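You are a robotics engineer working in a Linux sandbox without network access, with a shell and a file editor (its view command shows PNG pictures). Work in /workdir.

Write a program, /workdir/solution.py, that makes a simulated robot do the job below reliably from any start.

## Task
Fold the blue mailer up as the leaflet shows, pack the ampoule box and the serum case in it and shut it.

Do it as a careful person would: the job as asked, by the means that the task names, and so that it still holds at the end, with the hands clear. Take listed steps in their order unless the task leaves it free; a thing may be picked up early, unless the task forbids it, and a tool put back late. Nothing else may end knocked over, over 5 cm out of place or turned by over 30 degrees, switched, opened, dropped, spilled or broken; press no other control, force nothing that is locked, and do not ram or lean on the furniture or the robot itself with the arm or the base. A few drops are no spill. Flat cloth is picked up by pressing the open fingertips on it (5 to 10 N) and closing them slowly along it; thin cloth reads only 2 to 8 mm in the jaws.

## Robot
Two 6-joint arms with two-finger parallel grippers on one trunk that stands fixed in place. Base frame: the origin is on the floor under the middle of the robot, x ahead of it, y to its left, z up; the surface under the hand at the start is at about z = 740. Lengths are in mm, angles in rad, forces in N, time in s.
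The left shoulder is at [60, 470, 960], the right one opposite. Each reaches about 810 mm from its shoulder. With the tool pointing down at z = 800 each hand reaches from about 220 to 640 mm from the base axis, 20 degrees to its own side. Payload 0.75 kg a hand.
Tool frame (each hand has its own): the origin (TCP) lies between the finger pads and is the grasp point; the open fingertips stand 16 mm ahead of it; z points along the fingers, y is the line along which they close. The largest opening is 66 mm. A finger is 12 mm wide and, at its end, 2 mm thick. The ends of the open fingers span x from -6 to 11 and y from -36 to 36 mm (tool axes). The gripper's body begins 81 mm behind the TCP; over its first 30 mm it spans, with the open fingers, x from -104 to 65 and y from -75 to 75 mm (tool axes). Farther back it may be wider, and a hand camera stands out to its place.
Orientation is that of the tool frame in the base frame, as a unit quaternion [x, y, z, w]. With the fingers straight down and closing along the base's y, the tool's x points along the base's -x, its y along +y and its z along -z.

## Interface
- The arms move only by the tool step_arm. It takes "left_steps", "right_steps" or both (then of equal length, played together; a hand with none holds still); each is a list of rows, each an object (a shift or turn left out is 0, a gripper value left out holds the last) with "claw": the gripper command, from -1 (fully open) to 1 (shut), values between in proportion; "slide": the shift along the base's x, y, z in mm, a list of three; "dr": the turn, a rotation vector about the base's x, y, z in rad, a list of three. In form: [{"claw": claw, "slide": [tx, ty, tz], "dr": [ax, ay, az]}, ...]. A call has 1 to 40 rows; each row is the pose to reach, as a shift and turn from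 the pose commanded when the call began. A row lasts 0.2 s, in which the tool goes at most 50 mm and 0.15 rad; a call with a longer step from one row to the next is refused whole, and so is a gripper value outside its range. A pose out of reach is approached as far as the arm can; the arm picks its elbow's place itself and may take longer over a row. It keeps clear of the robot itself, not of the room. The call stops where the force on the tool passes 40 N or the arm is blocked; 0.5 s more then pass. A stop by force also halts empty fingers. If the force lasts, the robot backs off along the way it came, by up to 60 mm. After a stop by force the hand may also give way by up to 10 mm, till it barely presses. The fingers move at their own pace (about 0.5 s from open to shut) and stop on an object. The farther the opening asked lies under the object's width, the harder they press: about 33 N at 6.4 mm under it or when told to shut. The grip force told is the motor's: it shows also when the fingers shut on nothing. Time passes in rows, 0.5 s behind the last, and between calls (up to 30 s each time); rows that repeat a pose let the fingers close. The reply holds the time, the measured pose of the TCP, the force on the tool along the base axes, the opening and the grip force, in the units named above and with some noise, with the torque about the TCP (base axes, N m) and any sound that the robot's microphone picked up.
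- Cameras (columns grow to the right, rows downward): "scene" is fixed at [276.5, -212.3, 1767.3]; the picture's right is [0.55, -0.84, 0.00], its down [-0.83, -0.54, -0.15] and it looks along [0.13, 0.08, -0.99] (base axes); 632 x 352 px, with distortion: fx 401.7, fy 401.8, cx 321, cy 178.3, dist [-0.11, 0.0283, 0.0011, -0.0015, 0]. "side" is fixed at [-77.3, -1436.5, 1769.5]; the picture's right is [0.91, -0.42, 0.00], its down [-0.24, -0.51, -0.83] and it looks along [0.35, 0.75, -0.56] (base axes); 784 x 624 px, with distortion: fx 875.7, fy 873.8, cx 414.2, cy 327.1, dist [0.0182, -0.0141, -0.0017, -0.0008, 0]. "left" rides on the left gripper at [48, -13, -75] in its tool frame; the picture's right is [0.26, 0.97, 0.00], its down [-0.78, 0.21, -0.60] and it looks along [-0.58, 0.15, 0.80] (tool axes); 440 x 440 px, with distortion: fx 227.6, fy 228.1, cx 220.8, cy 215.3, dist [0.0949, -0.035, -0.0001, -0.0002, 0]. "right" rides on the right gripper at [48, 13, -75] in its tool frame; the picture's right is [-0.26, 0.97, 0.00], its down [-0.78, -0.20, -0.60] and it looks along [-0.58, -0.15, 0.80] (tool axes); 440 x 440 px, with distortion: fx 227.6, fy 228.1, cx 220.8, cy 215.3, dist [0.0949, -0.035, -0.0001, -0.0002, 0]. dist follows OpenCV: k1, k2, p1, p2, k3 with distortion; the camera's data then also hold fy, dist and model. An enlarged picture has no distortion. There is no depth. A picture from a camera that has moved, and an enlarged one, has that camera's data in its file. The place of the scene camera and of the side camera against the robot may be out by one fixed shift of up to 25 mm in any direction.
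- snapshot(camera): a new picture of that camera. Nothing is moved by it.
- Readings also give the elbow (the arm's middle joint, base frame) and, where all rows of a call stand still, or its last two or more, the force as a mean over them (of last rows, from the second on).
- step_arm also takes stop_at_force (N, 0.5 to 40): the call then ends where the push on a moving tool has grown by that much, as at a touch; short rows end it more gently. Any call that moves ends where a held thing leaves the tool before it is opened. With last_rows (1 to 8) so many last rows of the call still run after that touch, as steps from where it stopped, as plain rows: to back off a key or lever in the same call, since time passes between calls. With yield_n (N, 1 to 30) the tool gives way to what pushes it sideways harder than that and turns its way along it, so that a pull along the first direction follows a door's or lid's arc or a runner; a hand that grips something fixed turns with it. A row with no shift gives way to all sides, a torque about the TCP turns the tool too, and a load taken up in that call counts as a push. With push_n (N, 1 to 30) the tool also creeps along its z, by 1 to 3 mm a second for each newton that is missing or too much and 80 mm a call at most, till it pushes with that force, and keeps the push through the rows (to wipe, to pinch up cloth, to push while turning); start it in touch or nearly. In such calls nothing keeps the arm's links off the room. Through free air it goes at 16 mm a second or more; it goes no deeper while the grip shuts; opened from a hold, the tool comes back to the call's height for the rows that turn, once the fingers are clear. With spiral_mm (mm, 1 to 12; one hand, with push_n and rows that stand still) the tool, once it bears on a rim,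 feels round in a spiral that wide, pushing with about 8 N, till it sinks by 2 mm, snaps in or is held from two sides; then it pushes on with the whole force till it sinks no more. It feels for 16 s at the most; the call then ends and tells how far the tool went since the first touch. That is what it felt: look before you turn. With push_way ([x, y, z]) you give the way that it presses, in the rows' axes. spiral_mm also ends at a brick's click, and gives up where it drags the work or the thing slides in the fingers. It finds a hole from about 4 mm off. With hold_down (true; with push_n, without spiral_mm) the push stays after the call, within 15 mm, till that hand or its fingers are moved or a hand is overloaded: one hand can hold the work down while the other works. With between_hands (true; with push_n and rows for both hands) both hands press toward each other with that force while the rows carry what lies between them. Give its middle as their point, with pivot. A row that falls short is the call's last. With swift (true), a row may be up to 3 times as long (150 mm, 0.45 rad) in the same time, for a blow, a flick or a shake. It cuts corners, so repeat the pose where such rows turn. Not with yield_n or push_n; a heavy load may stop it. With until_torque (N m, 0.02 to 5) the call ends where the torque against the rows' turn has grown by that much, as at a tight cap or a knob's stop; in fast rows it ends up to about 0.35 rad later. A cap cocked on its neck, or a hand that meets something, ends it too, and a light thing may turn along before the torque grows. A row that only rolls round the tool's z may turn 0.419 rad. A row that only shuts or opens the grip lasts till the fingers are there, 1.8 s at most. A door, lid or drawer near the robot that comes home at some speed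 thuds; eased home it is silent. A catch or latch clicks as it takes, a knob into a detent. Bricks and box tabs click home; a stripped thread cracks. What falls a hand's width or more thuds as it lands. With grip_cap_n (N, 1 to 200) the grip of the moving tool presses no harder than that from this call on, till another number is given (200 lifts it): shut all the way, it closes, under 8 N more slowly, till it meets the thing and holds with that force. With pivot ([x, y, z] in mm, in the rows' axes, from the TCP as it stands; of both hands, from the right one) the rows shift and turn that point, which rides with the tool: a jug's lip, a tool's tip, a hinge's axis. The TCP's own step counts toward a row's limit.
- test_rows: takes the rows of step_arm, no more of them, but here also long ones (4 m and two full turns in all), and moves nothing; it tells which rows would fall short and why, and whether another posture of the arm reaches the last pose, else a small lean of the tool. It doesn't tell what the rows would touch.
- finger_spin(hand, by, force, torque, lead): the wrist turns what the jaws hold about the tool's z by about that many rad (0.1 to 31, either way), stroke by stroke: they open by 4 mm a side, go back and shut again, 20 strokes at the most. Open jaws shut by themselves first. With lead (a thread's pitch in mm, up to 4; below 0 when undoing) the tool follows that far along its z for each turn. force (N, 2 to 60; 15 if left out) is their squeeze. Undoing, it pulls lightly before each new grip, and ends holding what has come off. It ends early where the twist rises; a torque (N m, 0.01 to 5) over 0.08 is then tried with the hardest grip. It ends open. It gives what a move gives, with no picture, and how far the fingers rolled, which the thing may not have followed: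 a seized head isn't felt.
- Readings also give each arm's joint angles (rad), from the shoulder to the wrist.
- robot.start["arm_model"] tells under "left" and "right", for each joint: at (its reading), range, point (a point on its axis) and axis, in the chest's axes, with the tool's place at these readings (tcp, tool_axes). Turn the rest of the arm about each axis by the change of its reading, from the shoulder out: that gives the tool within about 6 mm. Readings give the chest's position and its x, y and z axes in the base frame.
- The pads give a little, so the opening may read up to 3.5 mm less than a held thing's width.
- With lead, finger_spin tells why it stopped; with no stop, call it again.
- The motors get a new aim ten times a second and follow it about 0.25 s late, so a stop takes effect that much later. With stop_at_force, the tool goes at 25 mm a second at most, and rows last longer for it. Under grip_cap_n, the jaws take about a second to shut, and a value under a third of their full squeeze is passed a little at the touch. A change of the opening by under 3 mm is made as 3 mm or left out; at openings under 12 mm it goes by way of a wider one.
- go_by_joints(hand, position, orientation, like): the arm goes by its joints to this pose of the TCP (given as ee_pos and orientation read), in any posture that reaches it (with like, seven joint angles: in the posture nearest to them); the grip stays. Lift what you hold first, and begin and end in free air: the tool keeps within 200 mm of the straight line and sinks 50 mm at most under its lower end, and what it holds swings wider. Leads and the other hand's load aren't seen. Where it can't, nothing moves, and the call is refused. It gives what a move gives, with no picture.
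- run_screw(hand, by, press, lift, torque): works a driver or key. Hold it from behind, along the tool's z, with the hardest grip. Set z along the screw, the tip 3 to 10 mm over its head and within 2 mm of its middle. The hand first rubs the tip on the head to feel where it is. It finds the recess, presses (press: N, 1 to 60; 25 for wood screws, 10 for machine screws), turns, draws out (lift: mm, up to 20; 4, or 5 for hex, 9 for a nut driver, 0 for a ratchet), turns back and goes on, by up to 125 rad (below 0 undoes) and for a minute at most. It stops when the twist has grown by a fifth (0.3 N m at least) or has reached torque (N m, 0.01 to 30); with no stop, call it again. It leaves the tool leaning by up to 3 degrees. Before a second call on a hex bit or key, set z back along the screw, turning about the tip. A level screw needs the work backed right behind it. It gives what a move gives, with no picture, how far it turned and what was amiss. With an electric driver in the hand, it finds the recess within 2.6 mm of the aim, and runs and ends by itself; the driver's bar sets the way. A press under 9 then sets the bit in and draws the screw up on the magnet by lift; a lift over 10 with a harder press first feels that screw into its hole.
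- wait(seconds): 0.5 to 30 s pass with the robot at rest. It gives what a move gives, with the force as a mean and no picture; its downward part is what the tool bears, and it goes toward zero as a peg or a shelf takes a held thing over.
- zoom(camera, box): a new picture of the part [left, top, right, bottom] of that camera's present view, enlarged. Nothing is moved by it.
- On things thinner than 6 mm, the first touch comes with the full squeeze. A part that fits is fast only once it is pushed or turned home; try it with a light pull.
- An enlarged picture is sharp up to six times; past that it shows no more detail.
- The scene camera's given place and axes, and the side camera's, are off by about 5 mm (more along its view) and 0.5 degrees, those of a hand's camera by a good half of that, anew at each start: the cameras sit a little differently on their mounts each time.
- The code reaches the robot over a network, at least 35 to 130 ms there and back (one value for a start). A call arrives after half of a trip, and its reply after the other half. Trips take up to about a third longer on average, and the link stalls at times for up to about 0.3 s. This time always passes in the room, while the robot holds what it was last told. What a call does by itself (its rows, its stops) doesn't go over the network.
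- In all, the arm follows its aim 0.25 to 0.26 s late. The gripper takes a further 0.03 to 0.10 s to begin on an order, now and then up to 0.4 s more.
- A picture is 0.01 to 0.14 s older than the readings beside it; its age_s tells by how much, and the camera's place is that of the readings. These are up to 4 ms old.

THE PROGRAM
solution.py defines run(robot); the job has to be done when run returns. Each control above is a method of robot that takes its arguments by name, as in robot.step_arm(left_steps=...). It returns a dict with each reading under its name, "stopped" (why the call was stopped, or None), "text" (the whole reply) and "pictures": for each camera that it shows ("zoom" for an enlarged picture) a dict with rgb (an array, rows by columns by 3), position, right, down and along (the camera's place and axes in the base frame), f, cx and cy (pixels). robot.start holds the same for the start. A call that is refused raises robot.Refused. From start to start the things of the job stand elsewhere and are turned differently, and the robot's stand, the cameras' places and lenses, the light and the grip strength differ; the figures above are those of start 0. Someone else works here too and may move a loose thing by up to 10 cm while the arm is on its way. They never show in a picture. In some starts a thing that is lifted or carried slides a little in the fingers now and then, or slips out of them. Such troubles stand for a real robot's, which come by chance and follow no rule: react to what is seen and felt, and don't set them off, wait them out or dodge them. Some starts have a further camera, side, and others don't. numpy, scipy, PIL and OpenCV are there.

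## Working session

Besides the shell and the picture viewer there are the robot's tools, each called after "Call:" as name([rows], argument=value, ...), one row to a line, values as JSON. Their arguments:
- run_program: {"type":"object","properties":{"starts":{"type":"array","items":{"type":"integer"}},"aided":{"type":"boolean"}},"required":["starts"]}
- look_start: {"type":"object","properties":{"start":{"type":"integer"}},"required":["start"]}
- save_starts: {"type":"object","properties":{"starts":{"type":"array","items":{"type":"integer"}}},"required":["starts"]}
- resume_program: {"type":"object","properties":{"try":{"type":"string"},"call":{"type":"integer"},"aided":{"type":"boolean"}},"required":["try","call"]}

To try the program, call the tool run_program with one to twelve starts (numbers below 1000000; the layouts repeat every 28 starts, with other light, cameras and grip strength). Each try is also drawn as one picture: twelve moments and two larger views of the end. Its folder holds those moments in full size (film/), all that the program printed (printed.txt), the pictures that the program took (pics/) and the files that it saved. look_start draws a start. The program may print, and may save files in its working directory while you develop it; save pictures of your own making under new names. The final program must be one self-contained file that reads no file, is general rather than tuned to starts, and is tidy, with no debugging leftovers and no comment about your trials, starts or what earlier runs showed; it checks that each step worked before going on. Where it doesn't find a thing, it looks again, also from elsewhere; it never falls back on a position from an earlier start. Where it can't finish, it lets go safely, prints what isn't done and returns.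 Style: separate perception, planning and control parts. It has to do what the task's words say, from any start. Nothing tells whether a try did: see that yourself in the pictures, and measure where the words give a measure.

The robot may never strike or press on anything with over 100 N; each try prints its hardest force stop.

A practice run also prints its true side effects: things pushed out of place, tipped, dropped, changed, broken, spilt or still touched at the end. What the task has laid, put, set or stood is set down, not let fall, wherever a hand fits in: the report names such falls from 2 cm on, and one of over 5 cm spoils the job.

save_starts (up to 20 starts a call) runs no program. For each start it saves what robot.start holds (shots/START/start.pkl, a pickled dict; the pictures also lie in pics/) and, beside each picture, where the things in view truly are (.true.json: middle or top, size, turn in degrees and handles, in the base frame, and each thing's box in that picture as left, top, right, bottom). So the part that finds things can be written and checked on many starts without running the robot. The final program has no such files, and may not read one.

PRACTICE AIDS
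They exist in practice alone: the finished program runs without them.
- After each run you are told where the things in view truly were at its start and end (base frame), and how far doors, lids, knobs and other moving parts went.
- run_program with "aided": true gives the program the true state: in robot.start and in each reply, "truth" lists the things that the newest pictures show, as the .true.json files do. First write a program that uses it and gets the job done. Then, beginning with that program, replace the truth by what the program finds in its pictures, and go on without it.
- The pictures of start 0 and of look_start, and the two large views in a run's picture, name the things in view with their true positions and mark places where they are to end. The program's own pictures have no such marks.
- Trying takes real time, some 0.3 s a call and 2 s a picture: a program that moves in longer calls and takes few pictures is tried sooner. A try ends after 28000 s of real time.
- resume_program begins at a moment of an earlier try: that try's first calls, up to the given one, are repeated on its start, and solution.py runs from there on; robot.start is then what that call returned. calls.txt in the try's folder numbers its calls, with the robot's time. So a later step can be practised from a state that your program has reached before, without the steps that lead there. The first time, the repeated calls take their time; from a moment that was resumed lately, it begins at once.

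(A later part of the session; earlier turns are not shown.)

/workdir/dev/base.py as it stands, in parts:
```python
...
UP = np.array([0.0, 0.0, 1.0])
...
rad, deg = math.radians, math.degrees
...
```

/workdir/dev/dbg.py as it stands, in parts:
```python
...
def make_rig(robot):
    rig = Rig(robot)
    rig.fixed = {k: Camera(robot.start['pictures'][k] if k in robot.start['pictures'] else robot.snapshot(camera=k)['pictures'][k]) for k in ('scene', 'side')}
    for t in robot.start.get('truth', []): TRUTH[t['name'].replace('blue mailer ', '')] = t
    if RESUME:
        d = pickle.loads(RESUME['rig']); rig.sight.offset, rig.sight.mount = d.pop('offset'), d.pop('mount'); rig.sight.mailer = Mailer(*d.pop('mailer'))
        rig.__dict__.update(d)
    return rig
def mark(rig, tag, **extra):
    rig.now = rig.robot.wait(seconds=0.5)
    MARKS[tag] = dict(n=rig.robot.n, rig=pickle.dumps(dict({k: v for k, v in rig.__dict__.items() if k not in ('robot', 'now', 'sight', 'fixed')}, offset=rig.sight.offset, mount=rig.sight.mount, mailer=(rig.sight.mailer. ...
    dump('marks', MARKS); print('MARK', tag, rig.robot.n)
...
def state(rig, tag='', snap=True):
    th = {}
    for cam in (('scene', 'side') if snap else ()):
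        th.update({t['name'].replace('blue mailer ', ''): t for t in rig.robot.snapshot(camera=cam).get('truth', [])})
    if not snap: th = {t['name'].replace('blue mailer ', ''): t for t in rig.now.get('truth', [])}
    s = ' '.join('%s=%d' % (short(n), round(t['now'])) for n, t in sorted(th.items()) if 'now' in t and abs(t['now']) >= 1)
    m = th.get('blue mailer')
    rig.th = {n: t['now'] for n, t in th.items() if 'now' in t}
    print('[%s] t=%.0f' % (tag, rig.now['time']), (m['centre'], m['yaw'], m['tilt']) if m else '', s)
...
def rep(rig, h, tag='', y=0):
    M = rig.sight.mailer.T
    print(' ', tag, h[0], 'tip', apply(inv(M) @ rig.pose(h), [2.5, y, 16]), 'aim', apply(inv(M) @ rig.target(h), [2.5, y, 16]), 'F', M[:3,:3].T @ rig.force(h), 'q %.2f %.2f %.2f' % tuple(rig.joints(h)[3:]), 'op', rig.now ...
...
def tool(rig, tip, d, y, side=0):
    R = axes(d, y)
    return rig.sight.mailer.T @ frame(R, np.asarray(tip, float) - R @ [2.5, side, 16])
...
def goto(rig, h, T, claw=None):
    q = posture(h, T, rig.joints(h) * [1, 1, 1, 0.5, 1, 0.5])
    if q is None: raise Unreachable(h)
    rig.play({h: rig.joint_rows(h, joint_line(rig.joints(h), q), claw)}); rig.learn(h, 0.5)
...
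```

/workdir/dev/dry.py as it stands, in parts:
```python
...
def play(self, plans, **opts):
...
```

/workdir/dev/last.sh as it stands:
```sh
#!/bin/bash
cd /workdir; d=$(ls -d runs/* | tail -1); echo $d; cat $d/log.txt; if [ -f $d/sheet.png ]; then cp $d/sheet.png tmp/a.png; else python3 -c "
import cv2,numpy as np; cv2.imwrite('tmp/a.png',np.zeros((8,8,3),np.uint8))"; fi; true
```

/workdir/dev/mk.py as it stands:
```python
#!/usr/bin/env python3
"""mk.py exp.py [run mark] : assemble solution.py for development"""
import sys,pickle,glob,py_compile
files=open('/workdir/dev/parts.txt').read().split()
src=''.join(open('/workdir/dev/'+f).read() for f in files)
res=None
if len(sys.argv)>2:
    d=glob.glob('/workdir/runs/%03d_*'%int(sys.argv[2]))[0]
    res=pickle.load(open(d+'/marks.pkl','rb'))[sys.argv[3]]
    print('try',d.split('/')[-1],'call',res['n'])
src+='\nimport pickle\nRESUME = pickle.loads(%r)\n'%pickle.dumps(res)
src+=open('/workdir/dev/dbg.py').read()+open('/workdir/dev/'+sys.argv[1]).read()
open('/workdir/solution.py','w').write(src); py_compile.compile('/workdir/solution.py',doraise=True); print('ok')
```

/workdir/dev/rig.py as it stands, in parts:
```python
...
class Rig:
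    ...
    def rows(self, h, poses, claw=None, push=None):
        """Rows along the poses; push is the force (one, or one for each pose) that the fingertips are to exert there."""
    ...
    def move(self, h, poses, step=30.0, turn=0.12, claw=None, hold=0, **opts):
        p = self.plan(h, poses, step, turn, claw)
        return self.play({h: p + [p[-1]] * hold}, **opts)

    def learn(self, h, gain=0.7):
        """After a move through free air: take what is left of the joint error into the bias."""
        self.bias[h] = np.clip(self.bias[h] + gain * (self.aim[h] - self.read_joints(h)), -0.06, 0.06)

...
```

View /workdir/tmp/a.png

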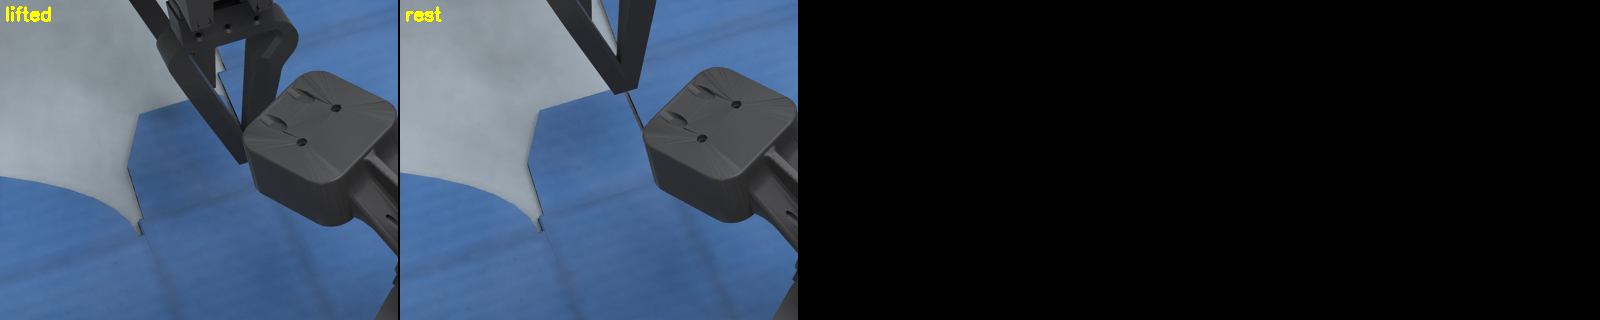

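```bash
cd /workdir/dev; python3 - <<'E'
s=open('dbg.py').read()
s=s.replace("for cam in (('scene', 'side') if snap else ()):","for cam in (('scene', 'side', 'right') if snap else ()):")
open('dbg.py','w').write(s)
E
cat > e11.py <<'E'

def edge_lift(rig, h, hinge, out, r, top=45, tilt=25, F=5, step=5, down=4):
    hinge, out = np.array(hinge, float), np.array(out, float)
    MR = rig.sight.mailer.T[:3, :3]
    d = -out * math.sin(rad(tilt)) - UP * math.cos(rad(tilt))
    radial = lambda a: out * math.cos(rad(a)) + UP * math.sin(rad(a))
    P = lambda a, r, dz=0: tool(rig, hinge + radial(a) * r + UP * dz, d, -out, -33)
    goto(rig, h, P(0, r + 25, 70), claw=-1)
    rig.move(h, P(0, r + 6, 10), 15); rig.learn(h)
    rig.play({h: rig.rows(h, [P(0, r + 3, 4), P(0, r + 2, 0), P(0, r + 2, -1.5), P(0, r + 2, -1.5)], push=np.outer([0, 0, .5, 1], -UP * down))}); rep(rig, h, 'down', -33)
    rig.play({h: rig.rows(h, [P(0, r + 1, -1.5), P(0, r, -1.5), P(0, r, -1.5), P(0, r, -1.5)], push=np.outer([0.3, 0.7, 1, 1], -MR @ out * F) - np.outer([.7, .4, .3, .2], UP * down))}); rep(rig, h, 'in', -33)
    for A in (np.arange(0, 16, step), np.arange(15, top + 1, step)):
        rig.play({h: rig.rows(h, [P(a, r) for a in A], push=[-MR @ radial(a) * F for a in A])}); rep(rig, h, 'up', -33)
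        print('   want', hinge + radial(A[-1]) * r); state(rig)
    rig.move(h, P(top, r + 25), 8); state(rig, 'rest')
    return P

def main(robot):
    rig = make_rig(robot); S = rig.sight
    h = 'right'
    edge_lift(rig, h, [89.8, 85, 1.5], [1, 0, 0], 56, tilt=10)
    edge_lift(rig, h, [89.8, -85, 1.5], [1, 0, 0], 56, tilt=25, F=7)
    edge_lift(rig, h, [161, 0, 1.5], [1, 0, 0], 60.5, tilt=5, F=7)
    mark(rig, 'lifted')
E
python3 mk.py e11.py 18 held; python3 dry.py | grep '!!'
```

```text
try 018_start1 call 61
ok
   !! ['right'] line [782, 771] ['hands 33.63']
   !! ['right'] line [782, 772] ['hands 23.97']
   !! ['right'] line [782, 774] ['hands 24.38']
   !! ['right'] line [782, 774] ['hands 15.53']
   !! ['right'] line [782, 776, 583] ['hands 21.92']
```

Call:
resume_program(try="018_start1", call=61, aided=true)

```text
start 1: the program ran to its end; ended at 162 s after 51 calls; force stops 0; side effects: trial box is still touched; picture: runs/019_start1/film.png
truly, at the start (base frame, mm): blue mailer middle [380.0, -159.0, 741.0], turned -94.0 degrees; ampoule box middle [359.0, 198.0, 749.0], turned 43.0 degrees; blue mailer inside top [384.0, -160.0, 743.0], turned -94.0 degrees; serum case middle [412.0, -496.0, 749.0], turned 93.0 degrees; blue mailer left inner wall middle [392.0, 31.0, 741.0], turned to 0.0 degrees (shut 90.0, open 0.0); blue mailer left wall top middle [390.0, -2.0, 741.0], turned to 0.0 degrees (shut 90.0, open 0.0); blue mailer left outer wall middle [388.0, -36.0, 741.0], turned to -0.0 degrees (shut 90.0, open 0.0); blue mailer left front ear middle [299.0, -38.0, 741.0], turned to -0.0 degrees (shut 90.0, open 0.0); blue mailer right inner wall middle [367.0, -350.0, 741.0], turned to 0.0 degrees (shut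 90.0, open 0.0); blue mailer right wall top middle [369.0, -317.0, 741.0], turned to 0.0 degrees (shut 90.0, open 0.0); blue mailer left back ear middle [475.0, -49.0, 741.0], turned to 0.0 degrees (shut 90.0, open 0.0); blue mailer right outer wall middle [372.0, -283.0, 741.0], turned to -0.0 degrees (shut 90.0, open 0.0); blue mailer right back ear middle [460.0, -281.0, 741.0], turned to 0.0 degrees (shut 90.0, open 0.0); blue mailer right front ear middle [284.0, -269.0, 741.0], turned to -0.0 degrees (shut 90.0, open 0.0); blue mailer front wall middle [291.0, -154.0, 741.0], turned to 0.0 degrees (shut 90.0, open 0.0); blue mailer back wall middle [469.0, -165.0, 741.0], turned to -0.0 degrees (shut 90.0, open 0.0)
truly, at the end (base frame, mm): blue mailer middle [365.0, -81.0, 741.0], turned -91.0 degrees; ampoule box middle [359.0, 198.0, 749.0], turned 43.0 degrees; blue mailer inside top [369.0, -81.0, 743.0], turned -91.0 degrees; serum case middle [412.0, -496.0, 749.0], turned 93.0 degrees; blue mailer right inner wall middle [361.0, -272.0, 747.0], turned to 4.7 degrees (shut 90.0, open 0.0); blue mailer back wall middle [455.0, -83.0, 742.0], turned to 0.0 degrees (shut 90.0, open 0.0); blue mailer right wall top middle [362.0, -239.0, 742.0], turned to 4.9 degrees (shut 90.0, open 0.0); blue mailer left back ear middle [456.0, 33.0, 742.0], turned to 0.0 degrees (shut 90.0, open 0.0); blue mailer left outer wall middle [368.0, 43.0, 742.0], turned to 0.0 degrees (shut 90.0, open 0.0); blue mailer right outer wall middle [362.0, -205.0, 742.0], turned to -0.0 degrees (shut 90.0, open 0.0); blue mailer left wall top middle [369.0, 77.0, 742.0], turned to 0.6 degrees (shut 90.0, open 0.0); blue mailer right back ear middle [451.0, -199.0, 742.0], turned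 to 0.1 degrees (shut 90.0, open 0.0); blue mailer front wall middle [276.0, -79.0, 742.0], turned to -0.0 degrees (shut 90.0, open 0.0); blue mailer right front ear middle [275.0, -195.0, 742.0], turned to 0.8 degrees (shut 90.0, open 0.0); blue mailer left front ear middle [280.0, 37.0, 742.0], turned to 0.0 degrees (shut 90.0, open 0.0); blue mailer left inner wall middle [370.0, 110.0, 742.0], turned to -0.0 degrees (shut 90.0, open 0.0)
truly, parts that move: blue mailer left inner wall turns from 90 (shut) to 0 (open) degrees: 0 at the start, 0 to 0 on the way, -0 at the end; blue mailer left wall top turns from 90 (shut) to 0 (open) degrees: 0 at the start, 0 to 0.6 on the way, 0.6 at the end; blue mailer left outer wall turns from 90 (shut) to 0 (open) degrees: -0 at the start, -0.1 to -0 on the way, 0 at the end; blue mailer left front ear turns from 90 (shut) to 0 (open) degrees: -0 at the start, -0 to -0 on the way, 0 at the end; blue mailer right inner wall turns from 90 (shut) to 0 (open) degrees: 0 at the start, 0 to 19.8 on the way, 4.7 at the end; blue mailer right wall top turns from 90 (shut) to 0 (open) degrees: 0 at the start, 0 to 20.2 on the way, 4.9 at the end; blue mailer left back ear turns from 90 (shut) to 0 (open) degrees: 0 at the start, 0 to 0 on the way, 0 at the end; blue mailer right outer wall turns from 90 (shut) to 0 (open) degrees: -0 at the start, -0.1 to 3.2 on the way, -0 at the end
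```

```bash
cd /workdir; dev/last.sh; head -3 runs/018_start1/calls.txt;  tail -2 runs/018_start1/calls.txt | cut -c1-200
```

```text
runs/019_start1
  down r tip [147.3  85.    1.8] aim [149.7  82.4  -4.2] F [-0.3  1.7 14.4] q 0.21 0.77 0.39 op 66.0  
  in r tip [144.8  86.7   2.5] aim [137.   82.3   1.1] F [ 9.3 -3.6 -3.3] q 0.23 0.76 0.40 op 66.0  
  up r tip [144.2  86.   12.4] aim [135.5  81.9  16.4] F [ 5.   1.3 -5.7] q 0.22 0.80 0.41 op 66.0  
   want [143.9  85.   16. ]
[] t=131 ([368.0, -83.0, 741.0], -90.0, 0) RBE=11
  up r tip [124.7  80.4  34.9] aim [124.4  81.   38.4] F [ 0.7 -1.1 -5.2] q 0.20 0.87 0.46 op 65.8  
   want [129.4  85.   41.1]
[] t=134 ([368.0, -83.0, 741.0], -90.0, 0) 
[rest] t=135 ([368.0, -83.0, 741.0], -90.0, 0) 
  down r tip [148.  -84.7   1.5] aim [149.6 -86.5  -2.3] F [ 7.6 -2.5 19.4] q 1.16 0.36 -0.40 op 65.5  
  in r tip [140.8 -83.9   3.8] aim [139.8 -86.4   2.3] F [ 5.3 -1.3 -2.1] q 1.17 0.37 -0.40 op 66.0  
  up r tip [137.4 -87.   16.7] aim [138.8 -86.6  17.5] F [ 0.9 -0.9 -5.1] q 1.04 0.39 -0.25 op 65.8  
   want [143.9 -85.   16. ]
[] t=144 ([366.0, -82.0, 741.0], -91.0, 0) 
  up r tip [126.5 -88.2  39.6] aim [127.4 -87.6  39.8] F [ 1.5 -1.3 -6.1] q 0.85 0.43 -0.01 op 65.8  
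   want [129.4 -85.   41.1]
[] t=147 ([366.0, -82.0, 741.0], -91.0, 0) 
[rest] t=148 ([366.0, -82.0, 741.0], -91.0, 0) 
  down r tip [222.5   0.8   0.9] aim [224.8  -2.1  -2.4] F [ 1.7  0.  18.1] q 0.14 0.57 0.42 op 66.0  
  in r tip [218.2   1.8   1.7] aim [212.8  -0.1   1.4] F [11.5 -4.6 -1.3] q 0.15 0.56 0.42 op 66.0  
  up r tip [217.9   0.9  14.1] aim [211.2  -0.9  17.8] F [ 7.1 -0.2 -6.8] q 0.14 0.61 0.44 op 66.0  
   want [219.4   0.   17.2]
[] t=156 ([366.0, -82.0, 741.0], -91.0, 0) RIW=3 ROW=3 RWT=4
  up r tip [205.1   0.2  40. ] aim [198.7  -2.8  42.2] F [ 6.9 -0.5 -2.8] q 0.12 0.71 0.50 op 66.0  
   want [203.8   0.   44.3]
[] t=159 ([365.0, -81.0, 741.0], -91.0, 0) RIW=20 RWT=20
[rest] t=160 ([365.0, -81.0, 741.0], -91.0, 0) RIW=5 RWT=5
MARK lifted 112
1 0.1 s snapshot
2 0.2 s snapshot
3 2.8 s go_by_joints
73 133.9 s snapshot
74 135.0 s wait
```

```bash
cd /workdir; ls; ls dev
```

```text
__pycache__
dev
pics
runs
shots
solution.py
start0
tmp
base.py
dbg.py
dry.py
e1.py
e10.py
e11.py
e2.py
e3.py
e4.py
e5.py
e6.py
e7.py
e8.py
e9.py
last.sh
mk.py
mk.sh
model.py
off.py
parts.txt
plan.py
rig.py
see.py
t1.py
t2.py
t3.py
t4.py
```

```bash
cd /workdir/dev; cat base.py model.py
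```

```text
import itertools
import math
import numpy as np
import cv2
from scipy.spatial.transform import Rotation as Rot
from scipy.optimize import least_squares

HANDS = ('left', 'right')
SIDE = {'left': 1.0, 'right': -1.0}
UP = np.array([0.0, 0.0, 1.0])
DOWN_R = np.diag([-1.0, 1.0, -1.0])
rad, deg = math.radians, math.degrees


def unit(v):
    v = np.asarray(v, float)
    return v / np.linalg.norm(v)


def spin(vector):
    return cv2.Rodrigues(np.array(vector, float))[0]


def rot(axis, angle):
    return spin(unit(axis) * angle)


def rotvec(R):
    return Rot.from_matrix(R).as_rotvec()


def frame(R=None, p=None):
    T = np.eye(4)
    if R is not None:
        T[:3, :3] = R
    if p is not None:
        T[:3, 3] = p
    return T


def inv(T):
    return frame(T[:3, :3].T, -T[:3, :3].T @ T[:3, 3])


def apply(T, pts):
    return np.asarray(pts, float) @ T[:3, :3].T + T[:3, 3]


def shifted(T, d):
    return frame(T[:3, :3], T[:3, 3] + np.asarray(d, float))


def turn_about(point, axis, angle):
    R = rot(axis, angle)
    point = np.asarray(point, float)
    return frame(R, point - R @ point)


def nudge(x):
    return frame(spin(x[3:6]), x[:3])


def blend(A, B, t):
    R = spin(rotvec(B[:3, :3] @ A[:3, :3].T) * t) @ A[:3, :3]
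    return frame(R, A[:3, 3] + t * (B[:3, 3] - A[:3, 3]))


def gap(A, B):
    return np.linalg.norm(A[:3, 3] - B[:3, 3]), np.linalg.norm(rotvec(A[:3, :3] @ B[:3, :3].T))


def axes(z, y):
    """Tool rotation with the fingers along z, closing as nearly as possible along y."""
    z = unit(z)
    x = unit(np.cross(y, z))
    return np.column_stack([x, np.cross(z, x), z])


def wrap(a):
    return (a + math.pi) % (2 * math.pi) - math.pi


class Kinematics:
    """Closed-form model of one arm: yaw, two pitches and a spherical wrist."""
    LOW = np.array([-3.054, -1.815, 0.035, -3.054, -1.832, -3.054])
    HIGH = np.array([3.054, 1.221, 3.106, 3.054, 2.199, 3.054])
    TO_TOOL = np.array([[0.0, 0, 1], [0, 1, 0], [-1, 0, 0]])

    def __init__(self, hand, shoulder=None):
        self.sign = np.array([-SIDE[hand], 1, 1, -SIDE[hand], 1, -SIDE[hand]])
        self.shoulder = np.array([60.0, 470.0 * SIDE[hand], 960.0]) if shoulder is None else np.array(shoulder)
        self.upper, self.bend, self.fore, self.tool = math.hypot(60, 300), math.atan2(60, 300), 300.0, 199.7

    def links(self, q):
        a = q * self.sign
        R1 = rot(UP, a[0])
        elbow = self.shoulder + R1 @ rot([0, 1, 0], a[1] + self.bend) @ [0, 0, self.upper]
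        R3 = R1 @ rot([0, 1, 0], a[1] + a[2] - math.pi / 2)
        wrist = elbow + R3[:, 0] * self.fore
        R = R3 @ rot([1, 0, 0], a[3]) @ rot([0, 1, 0], a[4]) @ rot([1, 0, 0], a[5]) @ self.TO_TOOL
        return elbow, wrist, frame(R, wrist + R[:, 2] * self.tool)

    def forward(self, q):
        return self.links(q)[2]

    def solutions(self, T):
        w = T[:3, 3] - T[:3, 2] * self.tool - self.shoulder
        r, d = math.hypot(w[0], w[1]), np.linalg.norm(w)
        if d >= self.upper + self.fore - 0.5 or d < 60:
            return []
        lift = math.acos((self.upper ** 2 + d * d - self.fore ** 2) / (2 * self.upper * d))
        knee = math.acos((self.upper ** 2 + self.fore ** 2 - d * d) / (2 * self.upper * self.fore))
        a0 = math.atan2(w[1], w[0])
        a1 = math.atan2(r, w[2]) - lift - self.bend
        a2 = math.pi - knee + self.bend
        M = (rot(UP, a0) @ rot([0, 1, 0], a1 + a2 - math.pi / 2)).T @ T[:3, :3] @ self.TO_TOOL.T
        out = []
        for s in (1, -1):
            a4 = s * math.acos(np.clip(M[0, 0], -1, 1))
            a3 = math.atan2(s * M[1, 0], -s * M[2, 0])
            a5 = math.atan2(s * M[0, 1], s * M[0, 2])
            out.append(np.array([a0, a1, a2, a3, a4, a5]) * self.sign)
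        return out

    def torques(self, q, force):
        """Joint torques (N m) that make the fingertips exert the force."""
        tips = np.array([apply(self.forward(q + d), [0, 0, 16]) for d in np.vstack([np.zeros(6), np.eye(6) * 1e-4])])
        return (tips[1:] - tips[0]) @ force * 10

    def margin(self, q):
        return float(np.min(np.minimum(q - self.LOW, self.HIGH - q)))

    def follow(self, q, poses):
        """Joint path along the poses from q; None where it leaves the reach or jumps."""
        out = []
        for T in poses:
            found = [q + wrap(s - q) for s in self.solutions(T)]
            if not found:
                return None
            q = min(found, key=lambda s: np.abs(s - q).sum())
            out.append(q)
        return np.array(out)


ARMS = {h: Kinematics(h) for h in HANDS}


TABLE_Z = 740.0
BOARD = 3.0
BLUE, CUT, CLEAR = 0, 1, 2


class Panel:
    """One stiff panel of the blank, in the flat blank's frame: X to the right, Y towards the lid, Z up."""

    def __init__(self, parent, hinge, outward, outline, holes=()):
        self.parent, self.outward = parent, np.array([*outward, 0.0])
        self.hinge = np.array([*hinge, BOARD / 2])
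        self.axis = np.cross(self.outward, UP)
        self.rings = [np.array(r, float) for r in (outline, *holes)]
        self.corner = self.rings[0].min(0) - 2
        self.mask = np.zeros((np.ptp(self.rings[0], axis=0)[::-1] * 4 + 16).astype(int), np.uint8)
        for k, ring in enumerate(self.rings):
            cv2.fillPoly(self.mask, [np.round(((ring - self.corner) * 4 - 0.5) * 16).astype(np.int32)], int(k == 0), shift=4)
        points, tangents = [], []
        for ring in self.rings:
            for a, b in zip(ring, np.roll(ring, -1, 0)):
                n = int(np.linalg.norm(b - a) / 4)
                for t in (np.arange(n) + 0.5) / max(n, 1):
                    for z in (0.0, BOARD):
                        points.append([*(a + t * (b - a)), z])
                        tangents.append([*unit(b - a), 0.0])
        self.points, self.tangents = np.array(points), np.array(tangents)

    def covers(self, xy):
        i = np.clip(((xy - self.corner) * 4), 0, np.array(self.mask.shape[::-1]) - 1).astype(int)
        return self.mask[i[:, 1], i[:, 0]] > 0


def build_blank():
    def both(half):
        return half + [(-x, y) for x, y in half[::-1]]

    def flip(points, sx, sy=1):
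        return [(sx * x, sy * y) for x, y in points]

    slot = [(85.1, 18.7), (89.6, 18.7), (89.6, 43.6), (85.1, 43.6)]
    ear = [(90, 62.6), (143, 62.9), (145.9, 65.9), (145.9, 102.6), (121.5, 116.6), (90, 118.7)]
    wing = [(82, 123.6), (90.2, 124.7), (101.1, 131.2), (112, 141.6), (123.5, 156), (134.8, 172.7), (134.8, 211), (82, 229.9)]
    tab = [(221.6, 18.9), (224.8, 21.5), (224.8, 40.7), (221.6, 43.3)]
    panels = {
        'base': Panel(None, (0, 0), (1, 0), both([(93.2, -59.0), (93.2, 59.0)]), [flip(slot, a, b) for a in (1, -1) for b in (1, -1)]),
        'front': Panel('base', (0, -59.0), (0, -1), both([(91.3, -59.0), (91.3, -120.9), (11, -120.9), (9.5, -115.4), (5.5, -111.4), (0.1, -110)])),
        'back': Panel('base', (0, 59.0), (0, 1), both([(91.3, 59.0), (91.3, 121.1)])),
        'lid': Panel('back', (0, 120.0), (0, 1), both([(83.3, 120.0), (83.3, 236.2)])),
        'tuck': Panel('lid', (0, 234.9), (0, 1), both([(78, 234.9), (77.9, 267.2), (76.5, 276.1), (71.6, 284.1), (63.8, 289.3), (55, 291)]))}
    for hand in HANDS:
        s = -SIDE[hand]
        panels[hand + ' front ear'] = Panel('front', (s * 89.8, 0), (s, 0), flip(ear, s, -1))
        panels[hand + ' back ear'] = Panel('back', (s * 89.8, 0), (s, 0), flip(ear, s))
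        panels[hand + ' wing'] = Panel('lid', (s * 81.6, 0), (s, 0), flip(wing, s))
        panels[hand + ' outer'] = Panel('base', (s * 93.2, 0), (s, 0), flip([(93.2, -60.7), (156.1, -60.7), (156.1, 60.7), (93.2, 60.7)], s))
        panels[hand + ' top'] = Panel(hand + ' outer', (s * 154.4, 0), (s, 0), flip([(154.4, -56.6), (161.1, -56.6), (161.1, 56.6), (154.4, 56.6)], s))
        panels[hand + ' inner'] = Panel(hand + ' top', (s * 161.1, 0), (s, 0),
                                        flip([(161.1, -56.5), (221.6, -53.5)] + flip(tab, 1, -1)[::-1] + tab + [(221.6, 53.5), (161.1, 56.5)], s))
    return panels


PANELS = build_blank()
NAMES = list(PANELS)
EDGE_PANEL = np.concatenate([[i] * len(p.points) for i, p in enumerate(PANELS.values())])
EDGE_POINT = np.vstack([p.points for p in PANELS.values()])
EDGE_TANGENT = np.vstack([p.tangents for p in PANELS.values()])


class Mailer:
    """Where the mailer lies (T) and how far each crease is folded (degrees, 0 is flat)."""

    def __init__(self, T, angles=None):
        self.T = T
        self.angles = dict(angles or {n: 0.0 for n in PANELS})

    def folded(self, changes):
        return Mailer(self.T, {**self.angles, **changes})

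    def moved(self, x):
        return Mailer(self.T @ nudge([x[0], x[1], 0, 0, 0, x[2]]), self.angles)

    def frames(self):
        out = {}
        for name, p in PANELS.items():
            out[name] = self.T if p.parent is None else out[p.parent] @ turn_about(p.hinge, p.axis, rad(self.angles[name]))
        return out

    def cast(self, eye, rays):
        """What each ray from the eye meets first (BLUE, CUT or CLEAR), and at what multiple of its length."""
        kind, depth = np.full(len(rays), CLEAR), np.full(len(rays), np.inf)
        for name, T in self.frames().items():
            o, d = apply(inv(T), eye), rays @ T[:3, :3]
            dz = np.where(np.abs(d[:, 2]) < 1e-6, 1e-6, d[:, 2])
            for k, z in enumerate(np.linspace(BOARD, 0, 4)[::1 if o[2] > BOARD / 2 else -1]):
                t = (z - o[2]) / dz
                hit = (t > 0) & (t < depth) & PANELS[name].covers(o[:2] + d[:, :2] * t[:, None])
                kind[hit], depth[hit] = (CUT if k else BLUE), t[hit]
        return kind, depth
```

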